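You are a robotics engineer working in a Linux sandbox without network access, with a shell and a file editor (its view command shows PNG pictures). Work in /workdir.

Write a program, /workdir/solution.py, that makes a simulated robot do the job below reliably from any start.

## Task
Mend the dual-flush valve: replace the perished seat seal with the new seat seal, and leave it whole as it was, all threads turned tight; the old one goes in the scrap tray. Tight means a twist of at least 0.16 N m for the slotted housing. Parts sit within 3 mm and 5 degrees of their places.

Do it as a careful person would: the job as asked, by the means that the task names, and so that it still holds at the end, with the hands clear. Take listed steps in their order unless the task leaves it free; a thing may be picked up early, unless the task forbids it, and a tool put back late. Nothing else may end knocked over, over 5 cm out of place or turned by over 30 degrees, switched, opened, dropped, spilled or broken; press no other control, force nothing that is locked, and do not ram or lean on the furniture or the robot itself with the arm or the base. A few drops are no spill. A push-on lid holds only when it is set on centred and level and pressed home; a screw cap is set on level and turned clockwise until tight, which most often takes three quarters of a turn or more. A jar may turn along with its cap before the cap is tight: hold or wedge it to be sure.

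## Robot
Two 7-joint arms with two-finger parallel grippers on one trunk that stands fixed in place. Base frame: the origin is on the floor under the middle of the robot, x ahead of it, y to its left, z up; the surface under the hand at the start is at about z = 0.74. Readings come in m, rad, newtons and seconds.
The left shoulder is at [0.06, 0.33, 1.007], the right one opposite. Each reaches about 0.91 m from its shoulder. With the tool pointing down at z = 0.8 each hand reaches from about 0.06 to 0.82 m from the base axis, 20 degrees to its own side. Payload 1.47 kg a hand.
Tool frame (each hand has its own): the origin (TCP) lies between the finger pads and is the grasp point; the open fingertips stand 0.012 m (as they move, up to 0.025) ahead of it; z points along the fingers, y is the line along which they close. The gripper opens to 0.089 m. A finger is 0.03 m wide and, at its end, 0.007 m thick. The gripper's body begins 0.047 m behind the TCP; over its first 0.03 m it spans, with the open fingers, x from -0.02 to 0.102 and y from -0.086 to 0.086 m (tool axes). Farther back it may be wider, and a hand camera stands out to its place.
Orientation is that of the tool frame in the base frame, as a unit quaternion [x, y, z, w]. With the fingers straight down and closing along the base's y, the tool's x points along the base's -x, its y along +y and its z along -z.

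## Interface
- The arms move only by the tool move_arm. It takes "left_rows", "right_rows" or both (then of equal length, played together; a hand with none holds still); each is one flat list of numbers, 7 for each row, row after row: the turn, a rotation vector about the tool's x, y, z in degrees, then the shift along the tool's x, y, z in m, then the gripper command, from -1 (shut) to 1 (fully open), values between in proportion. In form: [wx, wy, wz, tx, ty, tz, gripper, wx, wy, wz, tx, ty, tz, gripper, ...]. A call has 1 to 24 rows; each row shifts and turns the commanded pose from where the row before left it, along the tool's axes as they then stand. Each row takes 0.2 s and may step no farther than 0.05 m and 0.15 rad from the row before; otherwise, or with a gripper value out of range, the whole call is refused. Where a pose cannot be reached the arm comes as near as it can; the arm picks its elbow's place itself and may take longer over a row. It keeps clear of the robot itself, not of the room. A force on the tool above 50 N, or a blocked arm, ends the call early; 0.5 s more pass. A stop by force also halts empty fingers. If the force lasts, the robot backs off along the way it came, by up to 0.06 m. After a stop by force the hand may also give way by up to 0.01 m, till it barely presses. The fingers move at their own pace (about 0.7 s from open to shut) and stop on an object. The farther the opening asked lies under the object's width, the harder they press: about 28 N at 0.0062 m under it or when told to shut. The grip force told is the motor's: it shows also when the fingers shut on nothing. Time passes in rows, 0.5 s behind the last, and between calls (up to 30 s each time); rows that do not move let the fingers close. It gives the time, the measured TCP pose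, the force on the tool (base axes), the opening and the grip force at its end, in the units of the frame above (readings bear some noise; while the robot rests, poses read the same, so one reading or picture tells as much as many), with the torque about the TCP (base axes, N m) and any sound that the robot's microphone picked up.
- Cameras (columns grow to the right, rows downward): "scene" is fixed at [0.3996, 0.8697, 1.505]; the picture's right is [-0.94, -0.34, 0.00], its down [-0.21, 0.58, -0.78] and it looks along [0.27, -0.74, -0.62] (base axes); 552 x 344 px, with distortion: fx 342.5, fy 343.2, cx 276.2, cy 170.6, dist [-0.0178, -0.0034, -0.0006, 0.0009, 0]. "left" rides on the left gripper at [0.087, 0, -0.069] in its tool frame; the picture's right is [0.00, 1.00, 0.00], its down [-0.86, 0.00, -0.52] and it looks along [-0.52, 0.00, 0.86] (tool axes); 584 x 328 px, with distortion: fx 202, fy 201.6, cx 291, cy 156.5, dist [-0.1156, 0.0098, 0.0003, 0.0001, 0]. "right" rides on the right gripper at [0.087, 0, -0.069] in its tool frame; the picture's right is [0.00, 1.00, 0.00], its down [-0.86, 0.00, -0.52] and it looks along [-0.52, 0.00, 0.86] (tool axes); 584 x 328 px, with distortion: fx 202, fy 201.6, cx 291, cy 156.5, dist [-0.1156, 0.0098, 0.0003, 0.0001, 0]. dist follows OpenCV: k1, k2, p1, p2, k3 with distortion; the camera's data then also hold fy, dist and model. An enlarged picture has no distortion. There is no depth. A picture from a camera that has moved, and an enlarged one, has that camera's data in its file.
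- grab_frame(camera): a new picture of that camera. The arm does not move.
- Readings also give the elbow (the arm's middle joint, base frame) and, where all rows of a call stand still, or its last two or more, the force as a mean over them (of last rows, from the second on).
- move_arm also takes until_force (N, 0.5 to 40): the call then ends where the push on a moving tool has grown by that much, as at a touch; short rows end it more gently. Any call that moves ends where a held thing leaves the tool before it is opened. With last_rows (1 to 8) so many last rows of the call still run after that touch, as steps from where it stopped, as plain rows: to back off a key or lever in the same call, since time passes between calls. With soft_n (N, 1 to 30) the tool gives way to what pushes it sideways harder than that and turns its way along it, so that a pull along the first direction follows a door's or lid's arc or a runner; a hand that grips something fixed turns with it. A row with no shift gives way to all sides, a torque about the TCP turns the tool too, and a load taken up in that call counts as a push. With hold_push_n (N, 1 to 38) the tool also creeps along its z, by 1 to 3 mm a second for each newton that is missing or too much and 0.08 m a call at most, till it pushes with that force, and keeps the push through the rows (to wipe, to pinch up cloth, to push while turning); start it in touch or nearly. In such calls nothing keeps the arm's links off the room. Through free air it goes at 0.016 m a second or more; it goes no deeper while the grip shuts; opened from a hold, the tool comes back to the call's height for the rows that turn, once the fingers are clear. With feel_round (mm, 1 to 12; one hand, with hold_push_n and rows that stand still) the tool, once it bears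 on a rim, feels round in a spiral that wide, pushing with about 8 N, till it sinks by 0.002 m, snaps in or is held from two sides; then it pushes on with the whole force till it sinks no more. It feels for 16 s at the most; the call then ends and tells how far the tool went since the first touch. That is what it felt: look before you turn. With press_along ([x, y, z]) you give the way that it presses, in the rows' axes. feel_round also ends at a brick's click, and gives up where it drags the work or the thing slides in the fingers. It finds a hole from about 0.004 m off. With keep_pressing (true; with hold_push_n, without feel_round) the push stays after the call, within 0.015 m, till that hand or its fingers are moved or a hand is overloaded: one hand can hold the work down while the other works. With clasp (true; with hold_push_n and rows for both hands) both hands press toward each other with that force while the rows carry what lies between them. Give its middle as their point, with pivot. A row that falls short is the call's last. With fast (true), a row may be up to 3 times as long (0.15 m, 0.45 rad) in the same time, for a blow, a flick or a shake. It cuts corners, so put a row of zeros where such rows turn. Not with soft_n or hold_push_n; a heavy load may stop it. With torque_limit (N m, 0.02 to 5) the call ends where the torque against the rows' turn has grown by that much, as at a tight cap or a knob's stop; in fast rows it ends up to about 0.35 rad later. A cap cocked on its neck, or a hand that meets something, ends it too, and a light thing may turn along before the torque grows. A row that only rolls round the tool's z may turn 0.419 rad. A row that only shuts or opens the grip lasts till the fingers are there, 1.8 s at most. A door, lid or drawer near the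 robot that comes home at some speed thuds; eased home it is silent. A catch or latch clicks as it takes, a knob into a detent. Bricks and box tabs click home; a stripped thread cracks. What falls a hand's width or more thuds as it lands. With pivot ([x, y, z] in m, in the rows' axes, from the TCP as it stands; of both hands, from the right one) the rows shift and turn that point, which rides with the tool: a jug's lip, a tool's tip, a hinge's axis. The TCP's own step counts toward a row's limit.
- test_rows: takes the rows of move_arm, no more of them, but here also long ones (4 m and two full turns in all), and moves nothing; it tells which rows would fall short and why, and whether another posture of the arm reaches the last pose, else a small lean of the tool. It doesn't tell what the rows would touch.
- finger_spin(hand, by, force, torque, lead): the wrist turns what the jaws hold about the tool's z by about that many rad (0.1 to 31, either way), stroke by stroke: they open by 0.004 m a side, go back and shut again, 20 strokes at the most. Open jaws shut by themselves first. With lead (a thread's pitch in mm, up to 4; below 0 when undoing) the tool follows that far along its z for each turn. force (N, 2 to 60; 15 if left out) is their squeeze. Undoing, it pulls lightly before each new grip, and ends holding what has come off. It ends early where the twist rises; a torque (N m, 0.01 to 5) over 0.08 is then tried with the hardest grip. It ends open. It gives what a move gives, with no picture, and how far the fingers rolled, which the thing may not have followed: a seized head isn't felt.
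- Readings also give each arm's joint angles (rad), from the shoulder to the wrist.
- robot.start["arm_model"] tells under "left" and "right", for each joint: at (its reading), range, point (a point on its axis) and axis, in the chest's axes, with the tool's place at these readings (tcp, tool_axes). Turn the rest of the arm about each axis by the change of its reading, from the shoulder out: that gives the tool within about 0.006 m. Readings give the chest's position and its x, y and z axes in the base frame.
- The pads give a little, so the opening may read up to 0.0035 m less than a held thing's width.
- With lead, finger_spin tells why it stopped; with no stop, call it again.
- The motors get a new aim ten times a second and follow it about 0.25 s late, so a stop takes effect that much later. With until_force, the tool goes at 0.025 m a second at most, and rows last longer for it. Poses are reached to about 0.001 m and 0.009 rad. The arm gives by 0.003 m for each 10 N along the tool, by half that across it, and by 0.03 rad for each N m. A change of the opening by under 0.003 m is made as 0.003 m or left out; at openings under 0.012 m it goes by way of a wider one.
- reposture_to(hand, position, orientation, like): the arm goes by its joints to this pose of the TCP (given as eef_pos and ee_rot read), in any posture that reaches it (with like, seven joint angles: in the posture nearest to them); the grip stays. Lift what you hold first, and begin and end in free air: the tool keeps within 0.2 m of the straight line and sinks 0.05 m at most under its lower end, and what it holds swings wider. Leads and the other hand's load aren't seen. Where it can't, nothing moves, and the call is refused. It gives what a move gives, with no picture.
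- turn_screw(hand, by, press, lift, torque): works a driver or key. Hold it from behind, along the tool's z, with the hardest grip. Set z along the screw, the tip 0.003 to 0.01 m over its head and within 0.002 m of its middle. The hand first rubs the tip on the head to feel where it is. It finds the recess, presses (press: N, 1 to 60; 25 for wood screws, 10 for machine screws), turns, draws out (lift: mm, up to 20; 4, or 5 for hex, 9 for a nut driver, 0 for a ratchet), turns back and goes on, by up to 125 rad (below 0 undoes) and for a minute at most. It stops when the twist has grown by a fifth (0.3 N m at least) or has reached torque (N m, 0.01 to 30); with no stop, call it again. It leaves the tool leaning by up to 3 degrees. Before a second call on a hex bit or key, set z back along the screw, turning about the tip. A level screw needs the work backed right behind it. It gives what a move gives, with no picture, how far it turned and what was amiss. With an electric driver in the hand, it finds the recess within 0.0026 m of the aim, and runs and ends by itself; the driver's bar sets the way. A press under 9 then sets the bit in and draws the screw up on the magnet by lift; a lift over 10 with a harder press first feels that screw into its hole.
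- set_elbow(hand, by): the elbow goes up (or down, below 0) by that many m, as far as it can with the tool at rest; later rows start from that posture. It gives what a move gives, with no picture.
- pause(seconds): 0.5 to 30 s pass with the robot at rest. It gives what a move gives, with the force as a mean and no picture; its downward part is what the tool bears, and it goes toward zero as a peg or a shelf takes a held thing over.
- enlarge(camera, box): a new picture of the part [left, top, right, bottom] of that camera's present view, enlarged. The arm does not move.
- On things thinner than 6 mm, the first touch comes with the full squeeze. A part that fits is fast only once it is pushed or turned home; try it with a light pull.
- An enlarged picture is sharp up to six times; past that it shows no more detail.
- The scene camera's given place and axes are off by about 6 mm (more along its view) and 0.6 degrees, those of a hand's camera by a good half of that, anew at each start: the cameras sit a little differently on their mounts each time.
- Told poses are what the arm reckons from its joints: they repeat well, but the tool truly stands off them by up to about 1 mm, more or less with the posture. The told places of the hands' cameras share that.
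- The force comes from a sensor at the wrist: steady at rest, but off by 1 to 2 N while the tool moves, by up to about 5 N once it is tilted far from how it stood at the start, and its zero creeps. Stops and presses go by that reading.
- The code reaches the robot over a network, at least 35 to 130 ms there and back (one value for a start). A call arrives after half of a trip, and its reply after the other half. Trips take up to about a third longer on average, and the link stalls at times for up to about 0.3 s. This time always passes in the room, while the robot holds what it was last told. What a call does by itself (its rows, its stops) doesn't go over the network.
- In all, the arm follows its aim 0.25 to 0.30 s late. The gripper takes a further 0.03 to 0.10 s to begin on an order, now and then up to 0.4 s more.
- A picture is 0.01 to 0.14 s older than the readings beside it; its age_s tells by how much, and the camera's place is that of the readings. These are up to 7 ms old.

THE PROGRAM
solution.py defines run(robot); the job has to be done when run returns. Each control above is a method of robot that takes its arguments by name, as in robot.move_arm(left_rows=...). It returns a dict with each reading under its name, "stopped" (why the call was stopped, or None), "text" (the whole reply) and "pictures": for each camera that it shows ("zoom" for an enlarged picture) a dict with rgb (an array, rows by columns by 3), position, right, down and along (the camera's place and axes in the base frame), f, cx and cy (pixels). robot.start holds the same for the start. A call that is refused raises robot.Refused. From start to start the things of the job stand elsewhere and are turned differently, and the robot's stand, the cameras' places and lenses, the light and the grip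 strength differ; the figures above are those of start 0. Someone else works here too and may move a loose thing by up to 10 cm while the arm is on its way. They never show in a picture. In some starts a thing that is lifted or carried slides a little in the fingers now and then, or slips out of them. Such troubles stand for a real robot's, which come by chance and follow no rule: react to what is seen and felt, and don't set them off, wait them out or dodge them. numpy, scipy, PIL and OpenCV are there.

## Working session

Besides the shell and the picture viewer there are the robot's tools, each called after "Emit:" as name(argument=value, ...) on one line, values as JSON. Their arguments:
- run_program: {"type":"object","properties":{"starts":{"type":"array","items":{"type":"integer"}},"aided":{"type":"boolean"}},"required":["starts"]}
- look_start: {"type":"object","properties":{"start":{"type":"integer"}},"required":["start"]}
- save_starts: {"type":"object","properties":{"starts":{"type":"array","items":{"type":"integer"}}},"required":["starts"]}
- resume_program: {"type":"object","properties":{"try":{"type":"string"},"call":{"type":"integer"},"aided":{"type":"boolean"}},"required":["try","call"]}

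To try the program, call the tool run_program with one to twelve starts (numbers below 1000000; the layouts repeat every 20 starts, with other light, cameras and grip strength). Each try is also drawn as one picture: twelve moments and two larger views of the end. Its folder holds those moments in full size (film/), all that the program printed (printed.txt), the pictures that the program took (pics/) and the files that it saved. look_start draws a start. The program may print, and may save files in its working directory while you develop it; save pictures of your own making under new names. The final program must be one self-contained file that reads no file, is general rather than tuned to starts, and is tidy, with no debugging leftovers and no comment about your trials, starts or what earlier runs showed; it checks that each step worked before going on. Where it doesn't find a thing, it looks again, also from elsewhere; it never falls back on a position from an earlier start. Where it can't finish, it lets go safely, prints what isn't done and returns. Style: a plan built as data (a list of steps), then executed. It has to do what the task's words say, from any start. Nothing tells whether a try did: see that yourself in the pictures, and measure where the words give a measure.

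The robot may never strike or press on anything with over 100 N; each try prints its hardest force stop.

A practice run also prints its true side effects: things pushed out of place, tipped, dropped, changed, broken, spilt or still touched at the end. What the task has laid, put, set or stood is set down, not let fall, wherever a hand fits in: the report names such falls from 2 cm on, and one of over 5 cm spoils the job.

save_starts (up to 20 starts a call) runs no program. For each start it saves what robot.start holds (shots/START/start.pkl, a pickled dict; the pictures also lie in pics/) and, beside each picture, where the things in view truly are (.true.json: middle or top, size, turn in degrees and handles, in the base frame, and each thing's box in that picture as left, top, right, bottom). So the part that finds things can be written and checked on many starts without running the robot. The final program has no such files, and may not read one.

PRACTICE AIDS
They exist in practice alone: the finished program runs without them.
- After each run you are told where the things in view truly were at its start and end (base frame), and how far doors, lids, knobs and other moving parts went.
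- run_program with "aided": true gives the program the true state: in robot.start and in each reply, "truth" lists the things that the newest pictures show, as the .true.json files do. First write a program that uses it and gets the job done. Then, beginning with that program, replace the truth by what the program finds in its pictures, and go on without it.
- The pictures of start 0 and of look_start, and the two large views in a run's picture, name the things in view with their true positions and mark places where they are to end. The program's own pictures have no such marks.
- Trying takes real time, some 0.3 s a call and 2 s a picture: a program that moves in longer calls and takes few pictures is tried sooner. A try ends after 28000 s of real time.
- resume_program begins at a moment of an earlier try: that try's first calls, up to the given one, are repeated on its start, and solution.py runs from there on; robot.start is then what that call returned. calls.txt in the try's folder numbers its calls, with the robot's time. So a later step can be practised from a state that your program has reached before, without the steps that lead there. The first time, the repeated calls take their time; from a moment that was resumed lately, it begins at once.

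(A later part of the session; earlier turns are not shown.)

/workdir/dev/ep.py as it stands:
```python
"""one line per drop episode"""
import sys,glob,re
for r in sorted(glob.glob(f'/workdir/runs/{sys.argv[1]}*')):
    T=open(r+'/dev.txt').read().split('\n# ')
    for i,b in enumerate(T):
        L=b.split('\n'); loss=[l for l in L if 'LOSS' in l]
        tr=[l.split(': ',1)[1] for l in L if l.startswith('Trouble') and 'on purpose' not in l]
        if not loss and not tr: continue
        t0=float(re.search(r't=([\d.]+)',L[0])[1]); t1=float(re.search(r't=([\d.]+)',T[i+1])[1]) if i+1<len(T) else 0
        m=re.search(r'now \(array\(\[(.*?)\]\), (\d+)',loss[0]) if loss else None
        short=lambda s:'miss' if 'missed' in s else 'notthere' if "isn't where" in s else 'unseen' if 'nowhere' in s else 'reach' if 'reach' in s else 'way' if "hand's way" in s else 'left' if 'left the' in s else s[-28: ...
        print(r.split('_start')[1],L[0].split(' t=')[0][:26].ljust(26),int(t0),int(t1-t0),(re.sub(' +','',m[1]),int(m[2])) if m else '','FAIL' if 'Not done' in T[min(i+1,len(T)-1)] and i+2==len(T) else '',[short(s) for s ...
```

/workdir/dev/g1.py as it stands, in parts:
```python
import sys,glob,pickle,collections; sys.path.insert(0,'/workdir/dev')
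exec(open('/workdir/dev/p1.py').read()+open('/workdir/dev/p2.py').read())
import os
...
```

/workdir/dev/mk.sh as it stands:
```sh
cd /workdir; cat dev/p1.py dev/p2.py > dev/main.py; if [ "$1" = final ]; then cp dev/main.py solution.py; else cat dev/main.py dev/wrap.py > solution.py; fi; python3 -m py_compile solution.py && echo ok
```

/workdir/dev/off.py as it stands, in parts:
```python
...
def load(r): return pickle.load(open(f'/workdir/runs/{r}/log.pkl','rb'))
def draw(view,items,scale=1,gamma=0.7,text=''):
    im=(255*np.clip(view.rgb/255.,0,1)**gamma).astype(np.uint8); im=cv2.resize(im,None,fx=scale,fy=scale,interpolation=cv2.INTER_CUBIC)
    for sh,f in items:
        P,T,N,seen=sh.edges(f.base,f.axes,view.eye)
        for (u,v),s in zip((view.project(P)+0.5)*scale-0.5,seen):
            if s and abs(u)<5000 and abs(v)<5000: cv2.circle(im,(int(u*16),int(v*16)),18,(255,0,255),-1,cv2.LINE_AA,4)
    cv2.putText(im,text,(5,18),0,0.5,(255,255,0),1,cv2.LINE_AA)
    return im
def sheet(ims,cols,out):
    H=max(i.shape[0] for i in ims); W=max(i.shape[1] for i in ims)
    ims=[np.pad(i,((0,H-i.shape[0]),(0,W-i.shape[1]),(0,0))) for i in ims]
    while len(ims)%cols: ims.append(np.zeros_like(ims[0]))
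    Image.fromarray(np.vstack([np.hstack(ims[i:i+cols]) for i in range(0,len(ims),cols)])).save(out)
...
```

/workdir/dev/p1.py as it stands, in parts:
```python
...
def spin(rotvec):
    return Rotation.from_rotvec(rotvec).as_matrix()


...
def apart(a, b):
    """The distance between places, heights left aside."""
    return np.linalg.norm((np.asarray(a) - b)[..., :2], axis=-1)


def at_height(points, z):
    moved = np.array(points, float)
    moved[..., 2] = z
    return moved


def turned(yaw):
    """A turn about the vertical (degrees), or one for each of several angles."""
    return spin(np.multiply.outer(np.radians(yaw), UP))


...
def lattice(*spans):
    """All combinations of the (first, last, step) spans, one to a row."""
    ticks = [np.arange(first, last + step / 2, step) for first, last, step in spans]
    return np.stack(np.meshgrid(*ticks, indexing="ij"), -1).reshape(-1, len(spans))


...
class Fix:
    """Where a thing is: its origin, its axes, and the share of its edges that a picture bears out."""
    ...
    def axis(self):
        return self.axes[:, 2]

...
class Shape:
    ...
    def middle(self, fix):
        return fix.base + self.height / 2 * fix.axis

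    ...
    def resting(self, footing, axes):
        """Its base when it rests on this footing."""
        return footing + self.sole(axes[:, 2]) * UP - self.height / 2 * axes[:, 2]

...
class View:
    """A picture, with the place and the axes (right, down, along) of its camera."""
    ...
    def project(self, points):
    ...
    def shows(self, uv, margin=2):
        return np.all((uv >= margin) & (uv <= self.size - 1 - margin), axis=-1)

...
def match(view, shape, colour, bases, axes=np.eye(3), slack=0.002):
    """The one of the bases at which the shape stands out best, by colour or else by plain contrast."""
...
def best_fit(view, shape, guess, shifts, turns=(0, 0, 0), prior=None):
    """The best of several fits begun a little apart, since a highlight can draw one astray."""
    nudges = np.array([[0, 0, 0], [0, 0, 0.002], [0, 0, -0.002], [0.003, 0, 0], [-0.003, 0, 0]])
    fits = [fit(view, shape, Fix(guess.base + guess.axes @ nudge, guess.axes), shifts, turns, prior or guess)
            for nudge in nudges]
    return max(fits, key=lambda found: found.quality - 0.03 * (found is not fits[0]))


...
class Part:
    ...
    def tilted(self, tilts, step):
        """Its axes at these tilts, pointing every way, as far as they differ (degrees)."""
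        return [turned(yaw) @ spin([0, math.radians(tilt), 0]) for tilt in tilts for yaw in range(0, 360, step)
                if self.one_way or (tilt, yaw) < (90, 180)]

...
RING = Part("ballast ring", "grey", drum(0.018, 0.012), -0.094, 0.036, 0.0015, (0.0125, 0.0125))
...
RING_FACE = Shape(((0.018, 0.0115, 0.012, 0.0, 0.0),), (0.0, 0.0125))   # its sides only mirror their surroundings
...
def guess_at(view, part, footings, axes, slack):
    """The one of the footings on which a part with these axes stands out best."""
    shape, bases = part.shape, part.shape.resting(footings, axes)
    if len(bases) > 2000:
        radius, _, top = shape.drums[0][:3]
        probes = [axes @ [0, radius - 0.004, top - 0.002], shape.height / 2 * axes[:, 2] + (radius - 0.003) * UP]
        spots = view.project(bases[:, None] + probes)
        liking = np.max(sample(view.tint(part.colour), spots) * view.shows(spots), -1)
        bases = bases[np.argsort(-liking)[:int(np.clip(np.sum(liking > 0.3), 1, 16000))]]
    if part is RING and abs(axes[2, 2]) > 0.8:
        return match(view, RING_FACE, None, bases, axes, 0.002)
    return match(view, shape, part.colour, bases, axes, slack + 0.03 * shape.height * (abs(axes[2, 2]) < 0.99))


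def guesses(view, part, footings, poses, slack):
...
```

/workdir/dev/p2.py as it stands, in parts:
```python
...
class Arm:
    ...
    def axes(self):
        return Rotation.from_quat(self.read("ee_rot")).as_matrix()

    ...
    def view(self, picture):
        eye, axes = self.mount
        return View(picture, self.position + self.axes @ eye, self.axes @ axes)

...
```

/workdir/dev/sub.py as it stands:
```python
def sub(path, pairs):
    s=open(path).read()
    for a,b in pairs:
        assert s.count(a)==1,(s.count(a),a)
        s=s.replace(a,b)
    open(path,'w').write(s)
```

View /workdir/m.png

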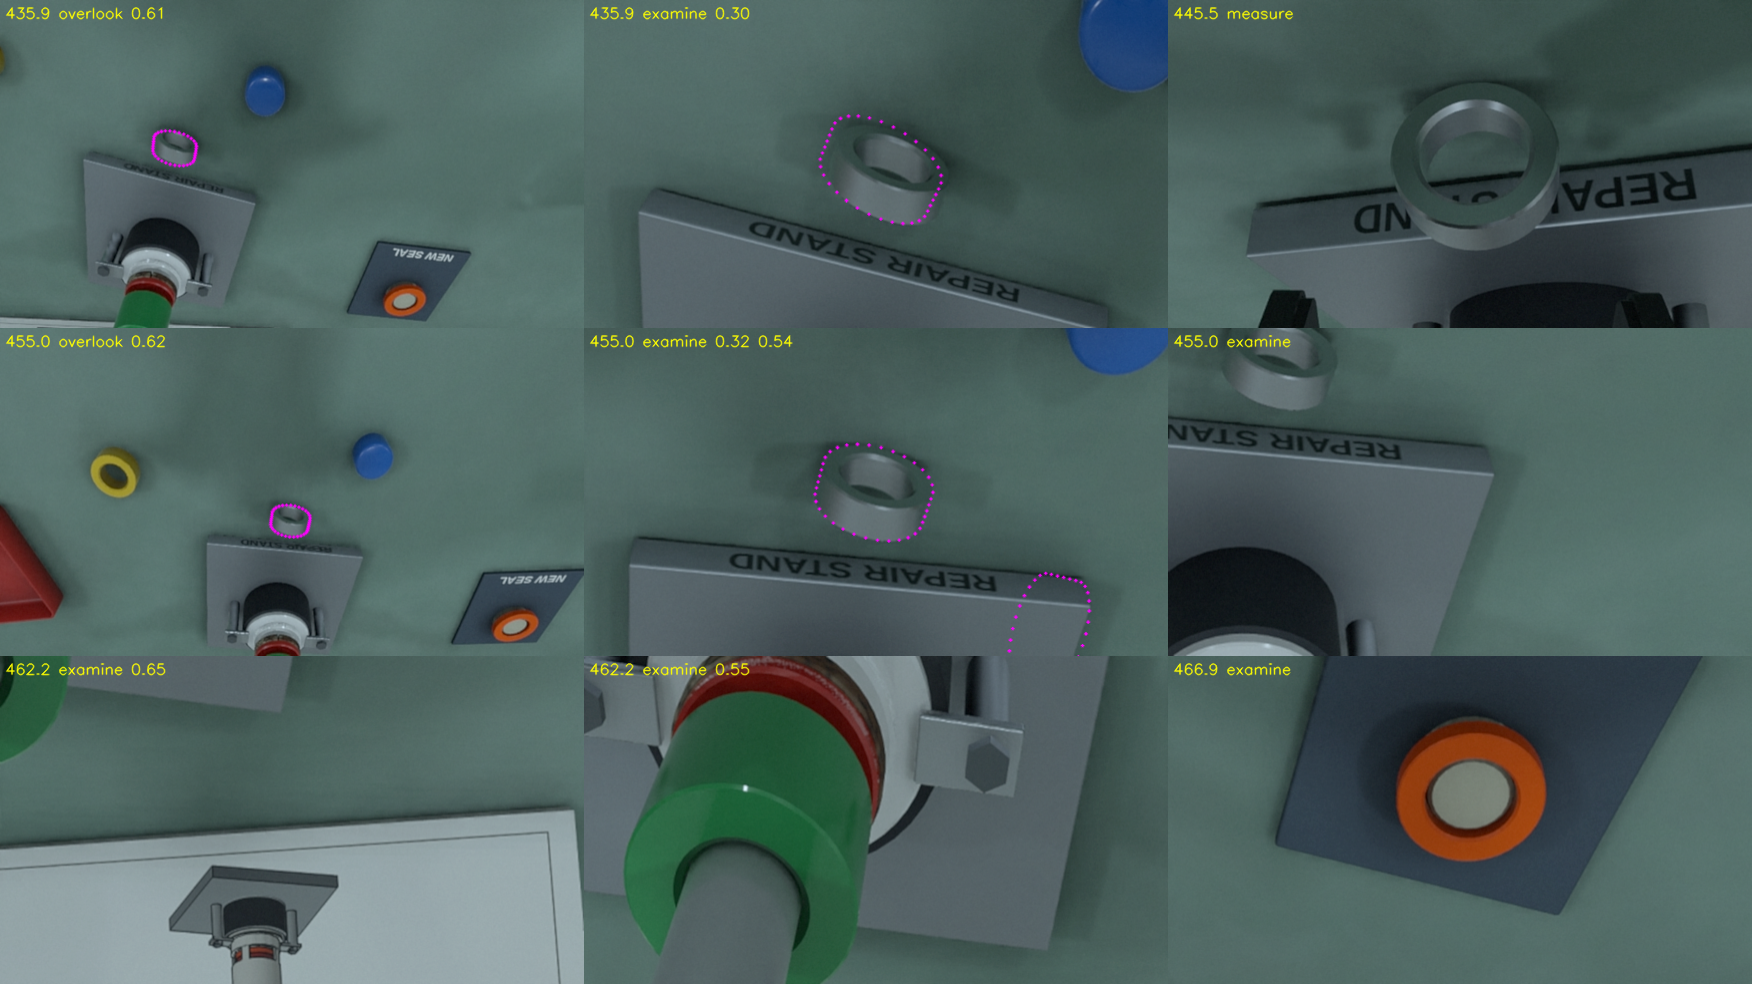

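```bash
cd /workdir && cat > dev/rs.py <<'EOF'
import sys,glob; sys.path.insert(0,'/workdir/dev')
from off import *
import os
if not os.path.exists('/workdir/dev/rs.pkl'):
    out=[]
    for r in sorted(glob.glob('/workdir/runs/0*')):
        try: L=pickle.load(open(r+'/log.pkl','rb'))
        except Exception as e: continue
        n={}
        for e in L:
            t=e['truth'].get('ballast ring') if isinstance(e,dict) and 'truth' in e else None
            if not t or 'ballast' not in e.get('step','') or e.get('tag') not in('measure','examine','overlook') or not 80<t['tilt']<100 or t['centre'][2]>0.78: continue
            p,R=e['pose']; eye,ax=e['mount']; eye=p+R@eye; ax=R@ax; v=View(e['pic'],eye,ax); c=np.array(t['centre'])
            if v.shows(v.project(c),70) and n.get(e['tag'],0)<3:
                n[e['tag']]=n.get(e['tag'],0)+1; out.append((r.split('/')[-1],e['t'],e['tag'],e['pic'],eye,ax,c,t['yaw']))
    pickle.dump(out,open('/workdir/dev/rs.pkl','wb'))
D=pickle.load(open('/workdir/dev/rs.pkl','rb')); ims=[]
for r,t,tag,pic,eye,ax,c,yaw in D:
    v=View(pic,eye,ax); z=0.74 if c[2]<0.765 else 0.758
    fl=at_height(c,z)+lattice((-0.015,0.017,0.002),(-0.017,0.015,0.002),(0,0,1)); s=f'{r} {t} {tag[:4]}'
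    for name,sh,col in (('col',RING.shape,'grey'),('con',RING.bored,None)):
        g=max((match(v,sh,col,sh.resting(fl,A),A,0.002) for A in RING.tilted([90],15)),key=lambda f:f.quality)
        f=best_fit(v,RING.bored,g,0.006-0.003*np.abs(g.axes[2]),8*np.abs(g.axes[2]))
        s+=f' | {name} g={g.quality:.2f} e={1e3*apart(sh.middle(g),c):.0f} q={f.quality:.2f} e={1e3*apart(sh.middle(f),c):.0f} ax={math.degrees(math.atan2(f.axis[1],f.axis[0]))%180:.0f}'
    print(s)
EOF
python3 dev/rs.py
```

```text
031_start0 449.7 over | col g=0.52 e=4 q=0.43 e=3 ax=29 | con g=0.46 e=2 q=0.65 e=2 ax=43
031_start0 541.3 over | col g=0.49 e=5 q=0.76 e=3 ax=38 | con g=0.52 e=7 q=0.56 e=11 ax=38
031_start0 541.3 exam | col g=0.51 e=3 q=0.80 e=2 ax=41 | con g=0.58 e=1 q=0.85 e=1 ax=44
031_start0 559.8 meas | col g=0.66 e=8 q=0.36 e=12 ax=170 | con g=0.82 e=3 q=0.66 e=1 ax=43
031_start0 1248.2 over | col g=0.51 e=1 q=0.64 e=1 ax=76 | con g=0.59 e=3 q=0.45 e=4 ax=89
031_start0 1355.3 meas | col g=0.38 e=9 q=0.25 e=10 ax=106 | con g=0.57 e=4 q=0.39 e=5 ax=88
039_start14 228.4 over | col g=0.52 e=6 q=0.47 e=7 ax=50 | con g=0.52 e=3 q=0.68 e=4 ax=61
039_start14 228.4 exam | col g=0.57 e=6 q=0.57 e=4 ax=52 | con g=0.54 e=1 q=0.65 e=3 ax=60
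039_start14 497.7 meas | col g=0.56 e=4 q=0.54 e=4 ax=2 | con g=0.70 e=0 q=0.86 e=0 ax=59
039_start15 585.1 over | col g=0.54 e=2 q=0.68 e=4 ax=101 | con g=0.50 e=12 q=0.34 e=16 ax=106
039_start15 585.1 exam | col g=0.60 e=1 q=0.75 e=1 ax=99 | con g=0.53 e=2 q=0.76 e=1 ax=99
039_start15 860.7 meas | col g=0.60 e=5 q=0.38 e=4 ax=154 | con g=0.75 e=2 q=0.89 e=1 ax=99
039_start2 746.2 exam | col g=0.47 e=5 q=0.77 e=6 ax=19 | con g=0.65 e=1 q=0.70 e=0 ax=27
039_start2 945.2 exam | col g=0.52 e=2 q=0.65 e=1 ax=23 | con g=0.70 e=9 q=0.48 e=9 ax=2
039_start2 956.0 exam | col g=0.53 e=2 q=0.71 e=0 ax=24 | con g=0.66 e=8 q=0.45 e=8 ax=173
044_start99 435.9 over | col g=0.53 e=1 q=0.54 e=4 ax=9 | con g=0.50 e=4 q=0.59 e=4 ax=166
044_start99 435.9 exam | col g=0.53 e=3 q=0.58 e=4 ax=6 | con g=0.55 e=9 q=0.54 e=9 ax=103
044_start99 445.5 meas | col g=0.54 e=9 q=0.35 e=13 ax=104 | con g=0.65 e=7 q=0.37 e=2 ax=59
044_start99 455.0 over | col g=0.50 e=3 q=0.48 e=4 ax=28 | con g=0.54 e=17 q=0.50 e=17 ax=178
044_start99 455.0 exam | col g=0.51 e=1 q=0.48 e=4 ax=116 | con g=0.56 e=17 q=0.48 e=18 ax=167
044_start99 634.8 exam | col g=0.55 e=3 q=0.80 e=3 ax=174 | con g=0.56 e=2 q=0.80 e=2 ax=174
044_start99 672.5 meas | col g=0.51 e=9 q=0.34 e=7 ax=61 | con g=0.72 e=6 q=0.43 e=4 ax=75
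044_start99 682.2 over | col g=0.53 e=4 q=0.52 e=4 ax=12 | con g=0.54 e=17 q=0.45 e=18 ax=169
```

```bash
cd /workdir && cat > dev/rs2.py <<'EOF'
import sys,glob; sys.path.insert(0,'/workdir/dev')
from off import *
D=pickle.load(open('/workdir/dev/rs.pkl','rb')); ims=[]
for r,t,tag,pic,eye,ax,c,yaw in D:
    if tag!='measure': continue
    v=View(pic,eye,ax); A=turned({'031_start0':43 if t<1000 else 76,'039_start14':59,'039_start15':99,'044_start99':173}[r])@spin([0,np.pi/2,0])
    g=Fix(c-0.006*A[:,2],A); f=best_fit(v,RING.bored,g,0.006-0.003*np.abs(g.axes[2]),8*np.abs(g.axes[2]))
    fl=at_height(c,0.74)+lattice((-0.015,0.017,0.002),(-0.017,0.015,0.002),(0,0,1))
    m=match(v,RING.bored,None,RING.shape.resting(fl,A),A,0.002); f2=best_fit(v,RING.bored,m,0.006-0.003*np.abs(g.axes[2]),8*np.abs(g.axes[2]))
    m1=match(v,RING.bored,None,RING.shape.resting(fl,A),A,0.001); f3=best_fit(v,RING.bored,m1,0.006-0.003*np.abs(g.axes[2]),8*np.abs(g.axes[2]))
    print(r,t,yaw,f'truth-start q={f.quality:.2f} e={1e3*apart(RING.shape.middle(f),c):.1f} | contrast g={m.quality:.2f} e={1e3*apart(RING.shape.middle(m),c):.1f} q={f2.quality:.2f} e={1e3*apart(RING.shape.middle(f2),c):.1f} | slack1 g={m1.quality:.2f} q={f3.quality:.2f} e={1e3*apart(RING.shape.middle(f3),c):.1f}')
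    ims.append(draw(v,[(RING.bored,f)],1,0.8,f'{r} {t} {f.quality:.2f}'))
sheet(ims,3,'/workdir/m.png')
EOF
python3 dev/rs2.py
```

```text
031_start0 559.8 134.0 truth-start q=0.72 e=0.4 | contrast g=0.85 e=3.2 q=0.66 e=0.7 | slack1 g=0.74 q=0.73 e=0.5
031_start0 1355.3 165.0 truth-start q=0.70 e=0.2 | contrast g=0.56 e=1.4 q=0.70 e=0.2 | slack1 g=0.48 q=0.40 e=12.7
039_start14 497.7 -32.0 truth-start q=0.87 e=0.4 | contrast g=0.69 e=0.5 q=0.89 e=0.2 | slack1 g=0.72 q=0.77 e=0.4
039_start15 860.7 -174.0 truth-start q=0.89 e=0.9 | contrast g=0.77 e=3.2 q=0.89 e=1.0 | slack1 g=0.72 q=0.89 e=1.0
044_start99 445.5 83.0 truth-start q=0.78 e=0.6 | contrast g=0.57 e=4.0 q=0.72 e=1.2 | slack1 g=0.50 q=0.71 e=1.2
044_start99 672.5 83.0 truth-start q=0.75 e=0.9 | contrast g=0.62 e=6.1 q=0.75 e=1.2 | slack1 g=0.63 q=0.75 e=1.1
```

View /workdir/m.png

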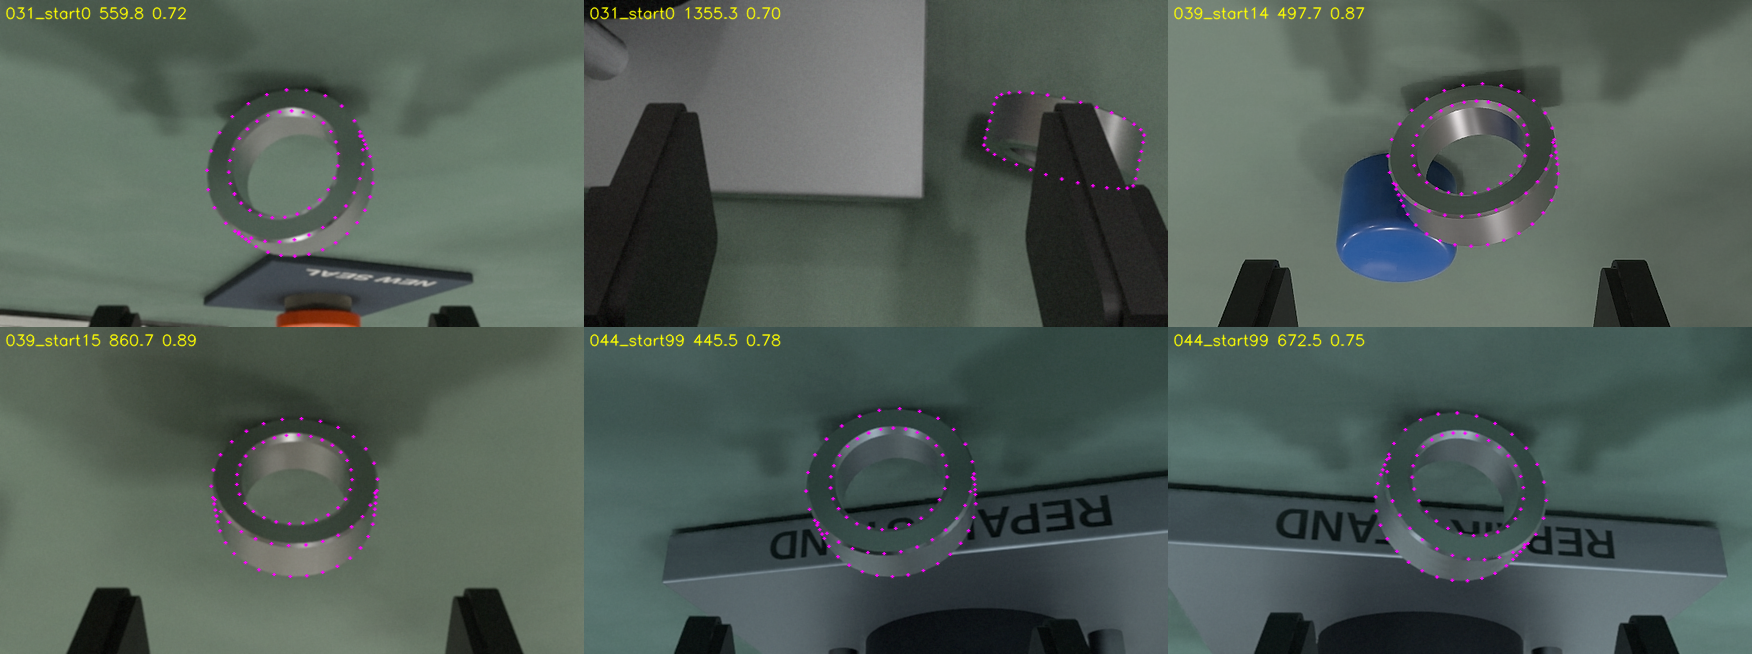

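```bash
cd /workdir && python3 - <<'EOF'
import sys; sys.path.insert(0,'/workdir/dev')
from sub import sub
sub('/workdir/dev/p1.py',[('''        return match(view, RING_FACE, None, bases, axes, 0.002)
''','''        return match(view, RING_FACE, None, bases, axes, 0.002)
    if part is RING and np.linalg.norm(view.eye - bases[0]) < 0.2:      # a low view shows the table in its face
        return match(view, part.bored, None, bases, axes, 0.002)
''')])
EOF
sh dev/mk.sh
```

```text
ok
```

Emit:
run_program(starts=[12,13,15,16,17,18,92,93,95,97,99,96], aided=true)

```text
start 12: the program ran to its end; ended at 687 s after 457 calls; force stops 0; side effects: none; picture: runs/045_start12/film.png
truly, at the start (base frame, m): new seat seal middle [0.623, 0.573, 0.76], turned -108.0 degrees; stop collar middle [0.61, 0.26, 0.934], turned -90.0 degrees; slotted housing middle [0.61, 0.26, 0.865], turned -90.0 degrees; top cap middle [0.61, 0.26, 0.974], turned -90.0 degrees; scrap top [0.673, 0.003, 0.744], turned -80.0 degrees
truly, at the end (base frame, m): ballast ring middle [0.611, 0.26, 0.891], turned -92.0 degrees; stop collar middle [0.61, 0.261, 0.934], turned -91.0 degrees; slotted housing middle [0.61, 0.26, 0.865], turned -73.0 degrees; top cap middle [0.61, 0.26, 0.974], turned -91.0 degrees; perished seat seal middle [0.667, 0.006, 0.748], turned -120.0 degrees; scrap top [0.673, 0.003, 0.744], turned -80.0 degrees
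The valve is mended.

start 13: the program ran to its end; ended at 841 s after 557 calls; force stops 0; side effects: none; picture: runs/045_start13/film.png
truly, at the start (base frame, m): new seat seal middle [0.723, 0.448, 0.76], turned -121.0 degrees; stop collar middle [0.71, 0.16, 0.934], turned -90.0 degrees; slotted housing middle [0.71, 0.16, 0.865], turned -90.0 degrees; top cap middle [0.71, 0.16, 0.974], turned -90.0 degrees; scrap top [0.703, -0.156, 0.744], turned -112.0 degrees
truly, at the end (base frame, m): new seat seal middle [0.709, 0.16, 0.825], turned -145.0 degrees; lift disc middle [0.709, 0.16, 0.837], turned -91.0 degrees; half-flush float middle [0.71, 0.16, 0.865], turned -91.0 degrees; stop collar middle [0.71, 0.16, 0.934], turned -91.0 degrees; slotted housing middle [0.71, 0.16, 0.865], turned -71.0 degrees; top cap middle [0.71, 0.16, 0.974], turned -91.0 degrees; perished seat seal middle [0.695, -0.16, 0.748], turned -139.0 degrees; scrap top [0.703, -0.155, 0.744], turned -112.0 degrees
Trouble while trying to lay the perished seal in the scrap tray: the hand can't get at the place of the perished seat seal
Trouble while trying to lay the perished seal in the scrap tray: the hand can't get at the place of the perished seat seal
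The valve is mended.

start 15: the program ran to its end; ended at 717 s after 476 calls; force stops 0; side effects: none; picture: runs/045_start15/film.png
truly, at the start (base frame, m): new seat seal middle [0.664, 0.16, 0.76], turned -109.0 degrees; stop collar middle [0.66, -0.09, 0.934], turned -90.0 degrees; slotted housing middle [0.66, -0.09, 0.865], turned -90.0 degrees; top cap middle [0.66, -0.09, 0.974], turned -90.0 degrees; scrap top [0.686, -0.385, 0.744], turned -80.0 degrees
truly, at the end (base frame, m): new seat seal middle [0.661, -0.09, 0.825], turned -136.0 degrees; stop collar middle [0.66, -0.09, 0.934], turned -91.0 degrees; slotted housing middle [0.66, -0.09, 0.865], turned -72.0 degrees; top cap middle [0.66, -0.09, 0.974], turned -91.0 degrees; perished seat seal middle [0.68, -0.387, 0.748], turned -119.0 degrees; scrap top [0.687, -0.385, 0.744], turned -80.0 degrees
Trouble while trying to fit the lift disc: the lift disc isn't where it seemed to be
The valve is mended.

start 16: the program ran to its end; ended at 713 s after 460 calls; force stops 0; side effects: none; picture: runs/045_start16/film.png
truly, at the start (base frame, m): new seat seal middle [0.613, 0.221, 0.76], turned -112.0 degrees; stop collar middle [0.61, -0.09, 0.934], turned -90.0 degrees; slotted housing middle [0.61, -0.09, 0.865], turned -90.0 degrees; top cap middle [0.61, -0.09, 0.974], turned -90.0 degrees; scrap top [0.605, -0.351, 0.744], turned -94.0 degrees
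truly, at the end (base frame, m): new seat seal middle [0.611, -0.09, 0.825], turned -140.0 degrees; stop collar middle [0.611, -0.09, 0.934], turned -91.0 degrees; slotted housing middle [0.61, -0.09, 0.865], turned -66.0 degrees; top cap middle [0.61, -0.09, 0.974], turned -91.0 degrees; perished seat seal middle [0.596, -0.351, 0.748], turned -118.0 degrees; scrap top [0.605, -0.351, 0.744], turned -94.0 degrees
The valve is mended.

start 17: the program ran to its end; ended at 762 s after 470 calls; force stops 0; side effects: none; picture: runs/045_start17/film.png
truly, at the start (base frame, m): new seat seal middle [0.696, 0.205, 0.76], turned -103.0 degrees; stop collar middle [0.66, -0.09, 0.934], turned -90.0 degrees; slotted housing middle [0.66, -0.09, 0.865], turned -90.0 degrees; top cap middle [0.66, -0.09, 0.974], turned -90.0 degrees; scrap top [0.647, -0.354, 0.744], turned -95.0 degrees
truly, at the end (base frame, m): new seat seal middle [0.66, -0.09, 0.825], turned -126.0 degrees; stop collar middle [0.66, -0.09, 0.934], turned -91.0 degrees; slotted housing middle [0.66, -0.09, 0.865], turned -70.0 degrees; top cap middle [0.66, -0.09, 0.974], turned -91.0 degrees; perished seat seal middle [0.64, -0.352, 0.748], turned -116.0 degrees; scrap top [0.647, -0.353, 0.744], turned -95.0 degrees
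The valve is mended.

start 18: the program ran to its end; ended at 737 s after 483 calls; force stops 0; side effects: none; picture: runs/045_start18/film.png
truly, at the start (base frame, m): new seat seal middle [0.646, 0.307, 0.76], turned -70.0 degrees; stop collar middle [0.61, 0.01, 0.934], turned -90.0 degrees; slotted housing middle [0.61, 0.01, 0.865], turned -90.0 degrees; top cap middle [0.61, 0.01, 0.974], turned -90.0 degrees; perished seat seal middle [0.61, 0.01, 0.825], turned -90.0 degrees; scrap top [0.594, -0.237, 0.744], turned -67.0 degrees
truly, at the end (base frame, m): new seat seal middle [0.609, 0.011, 0.825], turned -96.0 degrees; lift disc middle [0.61, 0.009, 0.837], turned -113.0 degrees; stop collar middle [0.611, 0.011, 0.934], turned -90.0 degrees; slotted housing middle [0.61, 0.01, 0.865], turned -74.0 degrees; top cap middle [0.61, 0.01, 0.974], turned -91.0 degrees; perished seat seal middle [0.588, -0.239, 0.748], turned -110.0 degrees; scrap top [0.595, -0.236, 0.744], turned -67.0 degrees
Trouble while trying to fit the lift disc: the lift disc isn't where it seemed to be
The valve is mended.

start 92: the program ran to its end; ended at 708 s after 448 calls; force stops 0; side effects: none; picture: runs/045_start92/film.png
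truly, at the start (base frame, m): new seat seal middle [0.623, 0.573, 0.76], turned -108.0 degrees; stop collar middle [0.61, 0.26, 0.934], turned -90.0 degrees; slotted housing middle [0.61, 0.26, 0.865], turned -90.0 degrees; top cap middle [0.61, 0.26, 0.974], turned -90.0 degrees; scrap top [0.673, 0.004, 0.744], turned -80.0 degrees
truly, at the end (base frame, m): new seat seal middle [0.61, 0.26, 0.825], turned -138.0 degrees; half-flush float middle [0.61, 0.261, 0.865], turned -91.0 degrees; stop collar middle [0.609, 0.26, 0.934], turned -91.0 degrees; slotted housing middle [0.61, 0.26, 0.865], turned -70.0 degrees; top cap middle [0.61, 0.26, 0.974], turned -91.0 degrees; perished seat seal middle [0.666, 0.01, 0.748], turned -112.0 degrees; scrap top [0.674, 0.003, 0.744], turned -80.0 degrees
The valve is mended.

start 93: the program ran to its end; ended at 791 s after 512 calls; force stops 0; side effects: none; picture: runs/045_start93/film.png
truly, at the start (base frame, m): new seat seal middle [0.723, 0.448, 0.76], turned -121.0 degrees; stop collar middle [0.71, 0.16, 0.934], turned -90.0 degrees; slotted housing middle [0.71, 0.16, 0.865], turned -90.0 degrees; top cap middle [0.71, 0.16, 0.974], turned -90.0 degrees; scrap top [0.703, -0.156, 0.744], turned -112.0 degrees
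truly, at the end (base frame, m): new seat seal middle [0.71, 0.161, 0.825], turned -145.0 degrees; lift disc middle [0.71, 0.161, 0.837], turned -75.0 degrees; stop collar middle [0.71, 0.161, 0.934], turned -89.0 degrees; slotted housing middle [0.71, 0.16, 0.865], turned -70.0 degrees; top cap middle [0.71, 0.16, 0.974], turned -100.0 degrees; perished seat seal middle [0.697, -0.157, 0.748], turned -102.0 degrees; scrap top [0.703, -0.155, 0.744], turned -112.0 degrees
Trouble while trying to fit the lift disc: the lift disc isn't where it seemed to be
Trouble while trying to press on the top cap: the top cap doesn't sit right in the fingers
The valve is mended.

start 95: the program ran to its end; ended at 739 s after 475 calls; force stops 0; side effects: none; picture: runs/045_start95/film.png
truly, at the start (base frame, m): new seat seal middle [0.664, 0.159, 0.76], turned -109.0 degrees; stop collar middle [0.66, -0.09, 0.934], turned -90.0 degrees; slotted housing middle [0.66, -0.09, 0.865], turned -90.0 degrees; top cap middle [0.66, -0.09, 0.974], turned -90.0 degrees; scrap top [0.686, -0.385, 0.744], turned -80.0 degrees
truly, at the end (base frame, m): new seat seal middle [0.66, -0.093, 0.825], turned -141.0 degrees; stop collar middle [0.659, -0.093, 0.934], turned -92.0 degrees; slotted housing middle [0.659, -0.093, 0.865], turned -72.0 degrees; top cap middle [0.659, -0.093, 0.974], turned -92.0 degrees; perished seat seal middle [0.676, -0.384, 0.748], turned -122.0 degrees; scrap top [0.686, -0.385, 0.744], turned -80.0 degrees
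Trouble while trying to take off the lift disc: stopped in row 13 (right hand): the held thing left the tool; the commanded pose is now the measured one
The valve is mended.

start 97: the program ran to its end; ended at 829 s after 556 calls; force stops 0; side effects: none; picture: runs/045_start97/film.png
truly, at the start (base frame, m): new seat seal middle [0.696, 0.206, 0.76], turned -103.0 degrees; stop collar middle [0.66, -0.09, 0.934], turned -90.0 degrees; slotted housing middle [0.66, -0.09, 0.865], turned -90.0 degrees; top cap middle [0.66, -0.09, 0.974], turned -90.0 degrees; scrap top [0.647, -0.353, 0.744], turned -95.0 degrees
truly, at the end (base frame, m): new seat seal middle [0.659, -0.09, 0.825], turned -127.0 degrees; stop collar middle [0.659, -0.089, 0.934], turned -70.0 degrees; slotted housing middle [0.66, -0.09, 0.865], turned -70.0 degrees; top cap middle [0.66, -0.09, 0.974], turned -91.0 degrees; perished seat seal middle [0.636, -0.352, 0.748], turned -116.0 degrees; scrap top [0.647, -0.354, 0.744], turned -95.0 degrees
Trouble while trying to fit the lift disc: the lift disc catches on its way down
Trouble while trying to fit the stop collar: the stop collar isn't where it seemed to be
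The valve is mended.

start 99: the program ran to its end; ended at 783 s after 491 calls; force stops 0; side effects: none; picture: runs/045_start99/film.png
truly, at the start (base frame, m): new seat seal middle [0.658, 0.099, 0.76], turned -81.0 degrees; stop collar middle [0.66, -0.19, 0.934], turned -90.0 degrees; slotted housing middle [0.66, -0.19, 0.865], turned -90.0 degrees; top cap middle [0.66, -0.19, 0.974], turned -90.0 degrees; scrap top [0.641, -0.515, 0.744], turned -76.0 degrees
truly, at the end (base frame, m): new seat seal middle [0.659, -0.19, 0.825], turned -104.0 degrees; stop collar middle [0.66, -0.19, 0.934], turned -90.0 degrees; slotted housing middle [0.66, -0.19, 0.865], turned -67.0 degrees; top cap middle [0.66, -0.19, 0.974], turned -89.0 degrees; perished seat seal middle [0.635, -0.515, 0.748], turned -109.0 degrees; scrap top [0.642, -0.515, 0.744], turned -76.0 degrees
Trouble while trying to take off the lift disc: stopped in row 9 (right hand): the held thing left the tool; the commanded pose is now the measured one
The valve is mended.

start 96: the program ran to its end; ended at 750 s after 484 calls; force stops 0; side effects: none; picture: runs/045_start96/film.png
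truly, at the start (base frame, m): new seat seal middle [0.613, 0.221, 0.76], turned -112.0 degrees; stop collar middle [0.61, -0.09, 0.934], turned -90.0 degrees; slotted housing middle [0.61, -0.09, 0.865], turned -90.0 degrees; top cap middle [0.61, -0.09, 0.974], turned -90.0 degrees; scrap top [0.605, -0.351, 0.744], turned -94.0 degrees
truly, at the end (base frame, m): new seat seal middle [0.609, -0.09, 0.825], turned -143.0 degrees; stop collar middle [0.61, -0.089, 0.934], turned -91.0 degrees; slotted housing middle [0.61, -0.09, 0.865], turned -70.0 degrees; top cap middle [0.61, -0.09, 0.974], turned -90.0 degrees; perished seat seal middle [0.597, -0.352, 0.748], turned -120.0 degrees; scrap top [0.606, -0.351, 0.744], turned -94.0 degrees
Trouble while trying to fit the lift disc: the lift disc isn't where it seemed to be
The valve is mended.
```

```bash
cd /workdir && python3 dev/ep.py 045; awk '/# lay the perished/,/# see that/' runs/045_start13/dev.txt | cut -c1-260; echo ------; awk '/# lay the perished/,/# see that/' runs/045_start93/dev.txt | cut -c1-200; echo -----;  awk '/# fit the lift/,/# fit the float/' runs/045_start97/dev.txt | cut -c1-200; echo ----;  awk '/# take off the lift/,/# fit the new/' runs/045_start95/dev.txt | cut -c1-200
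```

```text
13 lay the perished seal in t 269 174 ('-0.155,-0.204,0.285', 16)  ['ce of the perished seat seal', 'ce of the perished seat seal']
15 fit the lift disc          360 68   ['notthere']
18 fit the lift disc          374 70   ['notthere']
93 fit the lift disc          378 71   ['notthere']
93 press on the top cap       691 95 ('-0.001,0.001,0.263', 4)  ["n't sit right in the fingers"]
95 take off the lift disc     238 62   ['left']
96 fit the lift disc          379 81   ['notthere']
97 fit the lift disc          359 139 ('0.,0.001,0.107', 1)  ['disc catches on its way down']
97 fit the stop collar        719 65   ['notthere']
99 take off the lift disc     241 85 ('-0.119,0.425,0.007', 0)  ['left']
# lay the perished seal in the scrap tray t=269.2 call=169
  hand perished  t=288.2 q=0.84 tilt=1.4 err=[-1.9, -1.3, 1.4] T=1 yaw=-91.0
     slide [1.1, -0.0, -0.4] gap 0.0316 gf 11.3
  tray ([0.5, -4.9], 1)
Trouble while trying to lay the perished seal in the scrap tray: the hand can't get at the place of the perished seat seal
  LOSS perished seat seal t 293.8 hand at [-0.158 -0.204  0.283] now (array([-0.155, -0.204,  0.285]), 16) True
  hand perished  t=295.9 q=0.81 tilt=17.4 err=[-1.4, -1.3, 1.1] T=16 yaw=-120.0 ax=-23
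     slide [-1.9, -0.1, -1.0] gap 0.0316 gf 11.1
  choose left lay at [-0.32 -0.34] d 0.6 lean 43 swing 16 room 67.9 cost 0.047 spent 1
  mouth g=0.74 q=0.80 shift [0.4, 0.5, -0.0] err [0.0, -0.8, 0.6]
  tray ([1.4, 0.3], 0)
  intray perished  t=327.9 NONE true=([0.39, -0.18, 0.744], 0) seen=True
  spot perished  t=336.6 q=0.99 tilt=0.0 err=[-1.3, -0.9, 0.6] T=0 yaw=-135.0
  exam perished  t=336.6 q=0.89 tilt=0.0 err=[-2.3, 0.4, 1.1] T=0 yaw=-135.0
  choose left pick at [-0.32 -0.33] d 0.6 lean 42 swing 16 room 66.8 cost 0.0 spent 1
  near perished  t=346.1 q=0.94 tilt=0.0 err=[-0.4, -1.0, 1.5] T=0 yaw=-135.0
  hand perished  t=352.1 q=0.95 tilt=2.5 err=[-1.6, -1.3, 2.2] T=1 yaw=-137.0
     slide [0.7, -0.1, -8.8] gap 0.0316 gf 11.2
  tray ([0.3, -5.0], 0)
Trouble while trying to lay the perished seal in the scrap tray: the hand can't get at the place of the perished seat seal
  LOSS perished seat seal t 359.1 hand at [-0.159 -0.201  0.276] now (array([-0.156, -0.2  ,  0.276]), 17) True
  hand perished  t=361.1 q=0.97 tilt=19.2 err=[-0.8, -1.5, 1.5] T=17 yaw=-123.0 ax=-32
     slide [-4.6, -0.1, -9.1] gap 0.0316 gf 11.6
  choose left lay at [-0.33 -0.34] d 0.6 lean 45 swing 16 room 68.1 cost 0.047 spent 1
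  mouth g=0.71 q=0.85 shift [0.5, 0.8, -0.0] err [0.1, -0.5, 0.6]
  tray ([1.7, -0.1], 0)
  intray perished  t=390.1 NONE true=([0.391, -0.18, 0.744], 0) seen=True
  spot perished  t=397.9 q=1.00 tilt=0.0 err=[-0.8, -1.4, 0.6] T=0 yaw=-138.0
  exam perished  t=397.9 q=0.88 tilt=0.0 err=[-2.2, -0.0, 0.8] T=0 yaw=-138.0
  choose right pick at [-0.32 -0.34] d 0.36 lean 42 swing 16 room 86.7 cost 0.0 spent 1
  near perished  t=413.1 q=0.92 tilt=0.0 err=[-1.1, 0.1, 0.6] T=0 yaw=-138.0
  hand perished  t=419.0 q=0.74 tilt=1.7 err=[-2.5, -0.2, 2.4] T=0 yaw=-138.0
     slide [-0.5, -0.0, -4.5] gap 0.0311 gf 11.1
  tray ([0.8, 0.6], 0)
  choose right lay at [-0.02 -0.32] d 0.65 lean 32 swing 8 room 4.1 cost 0.0 spent 1
  tray ([2.1, -0.2], 0)
  intray perished  t=443.3 q=1.00 tilt=0.0 err=[-1.6, -0.1, 0.6] T=0 yaw=-139.0
# see that the valve stands where it stood t=443.3 call=300
------
# lay the perished seal in the scrap tray t=275.4 call=169
  hand perished  t=298.9 q=0.84 tilt=1.4 err=[-1.4, 0.3, 0.9] T=0 yaw=-90.0
     slide [0.8, -0.0, -1.9] gap 0.0319 gf 10.5
  tray ([3.6, 1.5], 0)
  choose right lay at [-0.02 -0.32] d 0.66 lean 32 swing 8 room 3.4 cost 0.0 spent 1
  tray ([3.0, 0.4], 0)
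  intray perished  t=321.9 q=1.00 tilt=0.0 err=[-0.3, -0.3, 0.9] T=0 yaw=-102.0
# see that the valve stands where it stood t=321.9 call=201
-----
# fit the lift disc t=359.4 call=238
  spot lift disc t=368.9 q=0.99 tilt=180.0 err=[-6.7, 3.1, 0.7] T=0 yaw=-59.0
  exam lift disc t=368.9 q=0.64 tilt=0.0 err=[-1.7, 2.8, 0.3] T=0 yaw=-59.0
  choose right pick at [-0.33  0.13] d 0.46 lean 42 swing 16 room 96.8 cost 0.0 spent 1
  near lift disc t=379.1 q=0.89 tilt=0.0 err=[3.0, 1.4, 3.3] T=0 yaw=-59.0
  hand lift disc t=386.8 q=0.83 tilt=0.3 err=[2.7, 2.2, 4.4] T=0 yaw=-59.0
     slide [0.1, 0.1, 1.3] gap 0.0317 gf 23.4
  hand lift disc t=392.9 q=0.87 tilt=0.7 err=[1.0, -1.1, -0.5] T=1 yaw=-91.0
     slide [0.3, 0.0, 1.4] gap 0.0317 gf 23.4
  tubeseen g=1.00 q=0.92 shift [0.3, -0.5, -1.1] err [-0.8, -1.3, -0.4]
  entry stops 0 right True
  hand lift disc t=405.8 q=0.71 tilt=1.2 err=[1.5, -1.2, -0.6] T=1 yaw=-92.0
     slide [0.4, 0.1, 1.6] gap 0.0317 gf 24.0
  hand lift disc t=413.2 q=0.69 tilt=0.5 err=[1.2, -1.5, -0.4] T=1 yaw=-92.0
     slide [0.2, 0.1, 1.5] gap 0.0317 gf 23.7
Trouble while trying to fit the lift disc: the lift disc catches on its way down
  LOSS lift disc t 426.1 hand at [ 0.002 -0.001  0.098] now (array([0.   , 0.001, 0.107]), 1) True
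  hand lift disc t=431.4 q=0.85 tilt=0.5 err=[0.4, -2.0, -0.3] T=1 yaw=-94.0
     slide [1.3, 0.1, 1.3] gap 0.0317 gf 23.7
  choose right lay at [-0.33  0.14] d 0.46 lean 42 swing 16 room 95.3 cost 0.044 spent 1
  mouth g=0.90 q=0.70 shift [1.5, 0.4, 0.0] err [0.4, -0.4, 0.7]
  spot lift disc t=455.4 q=0.97 tilt=180.0 err=[-8.9, 1.5, 0.7] T=0 yaw=-63.0
  exam lift disc t=455.4 q=0.63 tilt=0.0 err=[-1.4, 2.3, 0.3] T=0 yaw=-63.0
  choose right pick at [-0.33  0.13] d 0.46 lean 42 swing 16 room 98.3 cost 0.0 spent 1
  near lift disc t=464.7 q=0.89 tilt=0.0 err=[3.1, 1.6, 3.0] T=0 yaw=-63.0
  hand lift disc t=472.4 q=0.88 tilt=0.5 err=[2.5, 1.2, 4.1] T=0 yaw=-63.0
     slide [-0.1, 0.0, 1.4] gap 0.0317 gf 23.7
  hand lift disc t=478.4 q=0.92 tilt=1.0 err=[0.6, -1.1, -0.5] T=1 yaw=-97.0
     slide [-0.1, -0.1, -1.0] gap 0.0317 gf 24.0
  tubeseen g=0.98 q=0.80 shift [0.2, -0.7, -1.3] err [-0.9, -1.6, -0.6]
  entry stops 0 right True
  down 4.2 [6.9 1.6 3.1] stops 0
  seat lift disc t=499.1 q=0.81 tilt=2.4 err=[0.4, -1.4, -1.5] T=0 yaw=-97.0
     level -2.2
# fit the float t=499.1 call=334
----
# take off the lift disc t=238.8 call=152
   ! t=258.0 ['stopped in row 13 (right hand): the held thing left the tool; the commanded pose is now the measured one']
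Trouble while trying to take off the lift disc: stopped in row 13 (right hand): the held thing left the tool; the commanded pose is now the measured one
  LOSS lift disc t 260.8 hand at [0.001 0.    0.259] now None False
  mouth g=0.83 q=0.74 shift [-1.2, -2.9, -0.0] err [0.6, -0.5, -0.1]
  hand lift disc t=282.2 q=0.94 tilt=0.1 err=[-0.5, -0.8, 0.2] T=0 yaw=-106.0
     slide [-1.0, -0.1, 0.5] gap 0.0318 gf 28.0
  choose right lay at [-0.14 -0.36] d 0.47 lean 42 swing 16 room 73.7 cost 0.039 spent 1
  near lift disc t=300.8 q=0.99 tilt=0.0 err=[-0.8, 0.3, -0.0] T=0 yaw=-143.0
# lay the perished seal in the scrap tray t=300.8 call=190
  hand perished  t=318.7 q=0.93 tilt=1.2 err=[0.4, -1.0, -0.1] T=0 yaw=-96.0
     slide [0.6, -0.2, -0.8] gap 0.0308 gf 11.1
  tray ([3.6, -1.5], 1)
  choose right lay at [ 0.02 -0.29] d 0.62 lean 32 swing 16 room 6.4 cost 0.0 spent 1
  tray ([4.4, -2.9], 0)
  intray perished  t=340.6 q=1.00 tilt=0.0 err=[0.2, 0.7, -0.1] T=0 yaw=-122.0
# see that the valve stands where it stood t=340.6 call=216
  mouth g=0.90 q=0.73 shift [1.0, -0.8, 0.0] err [1.6, -1.3, -0.1]
# fit the new seal t=344.2 call=219
```

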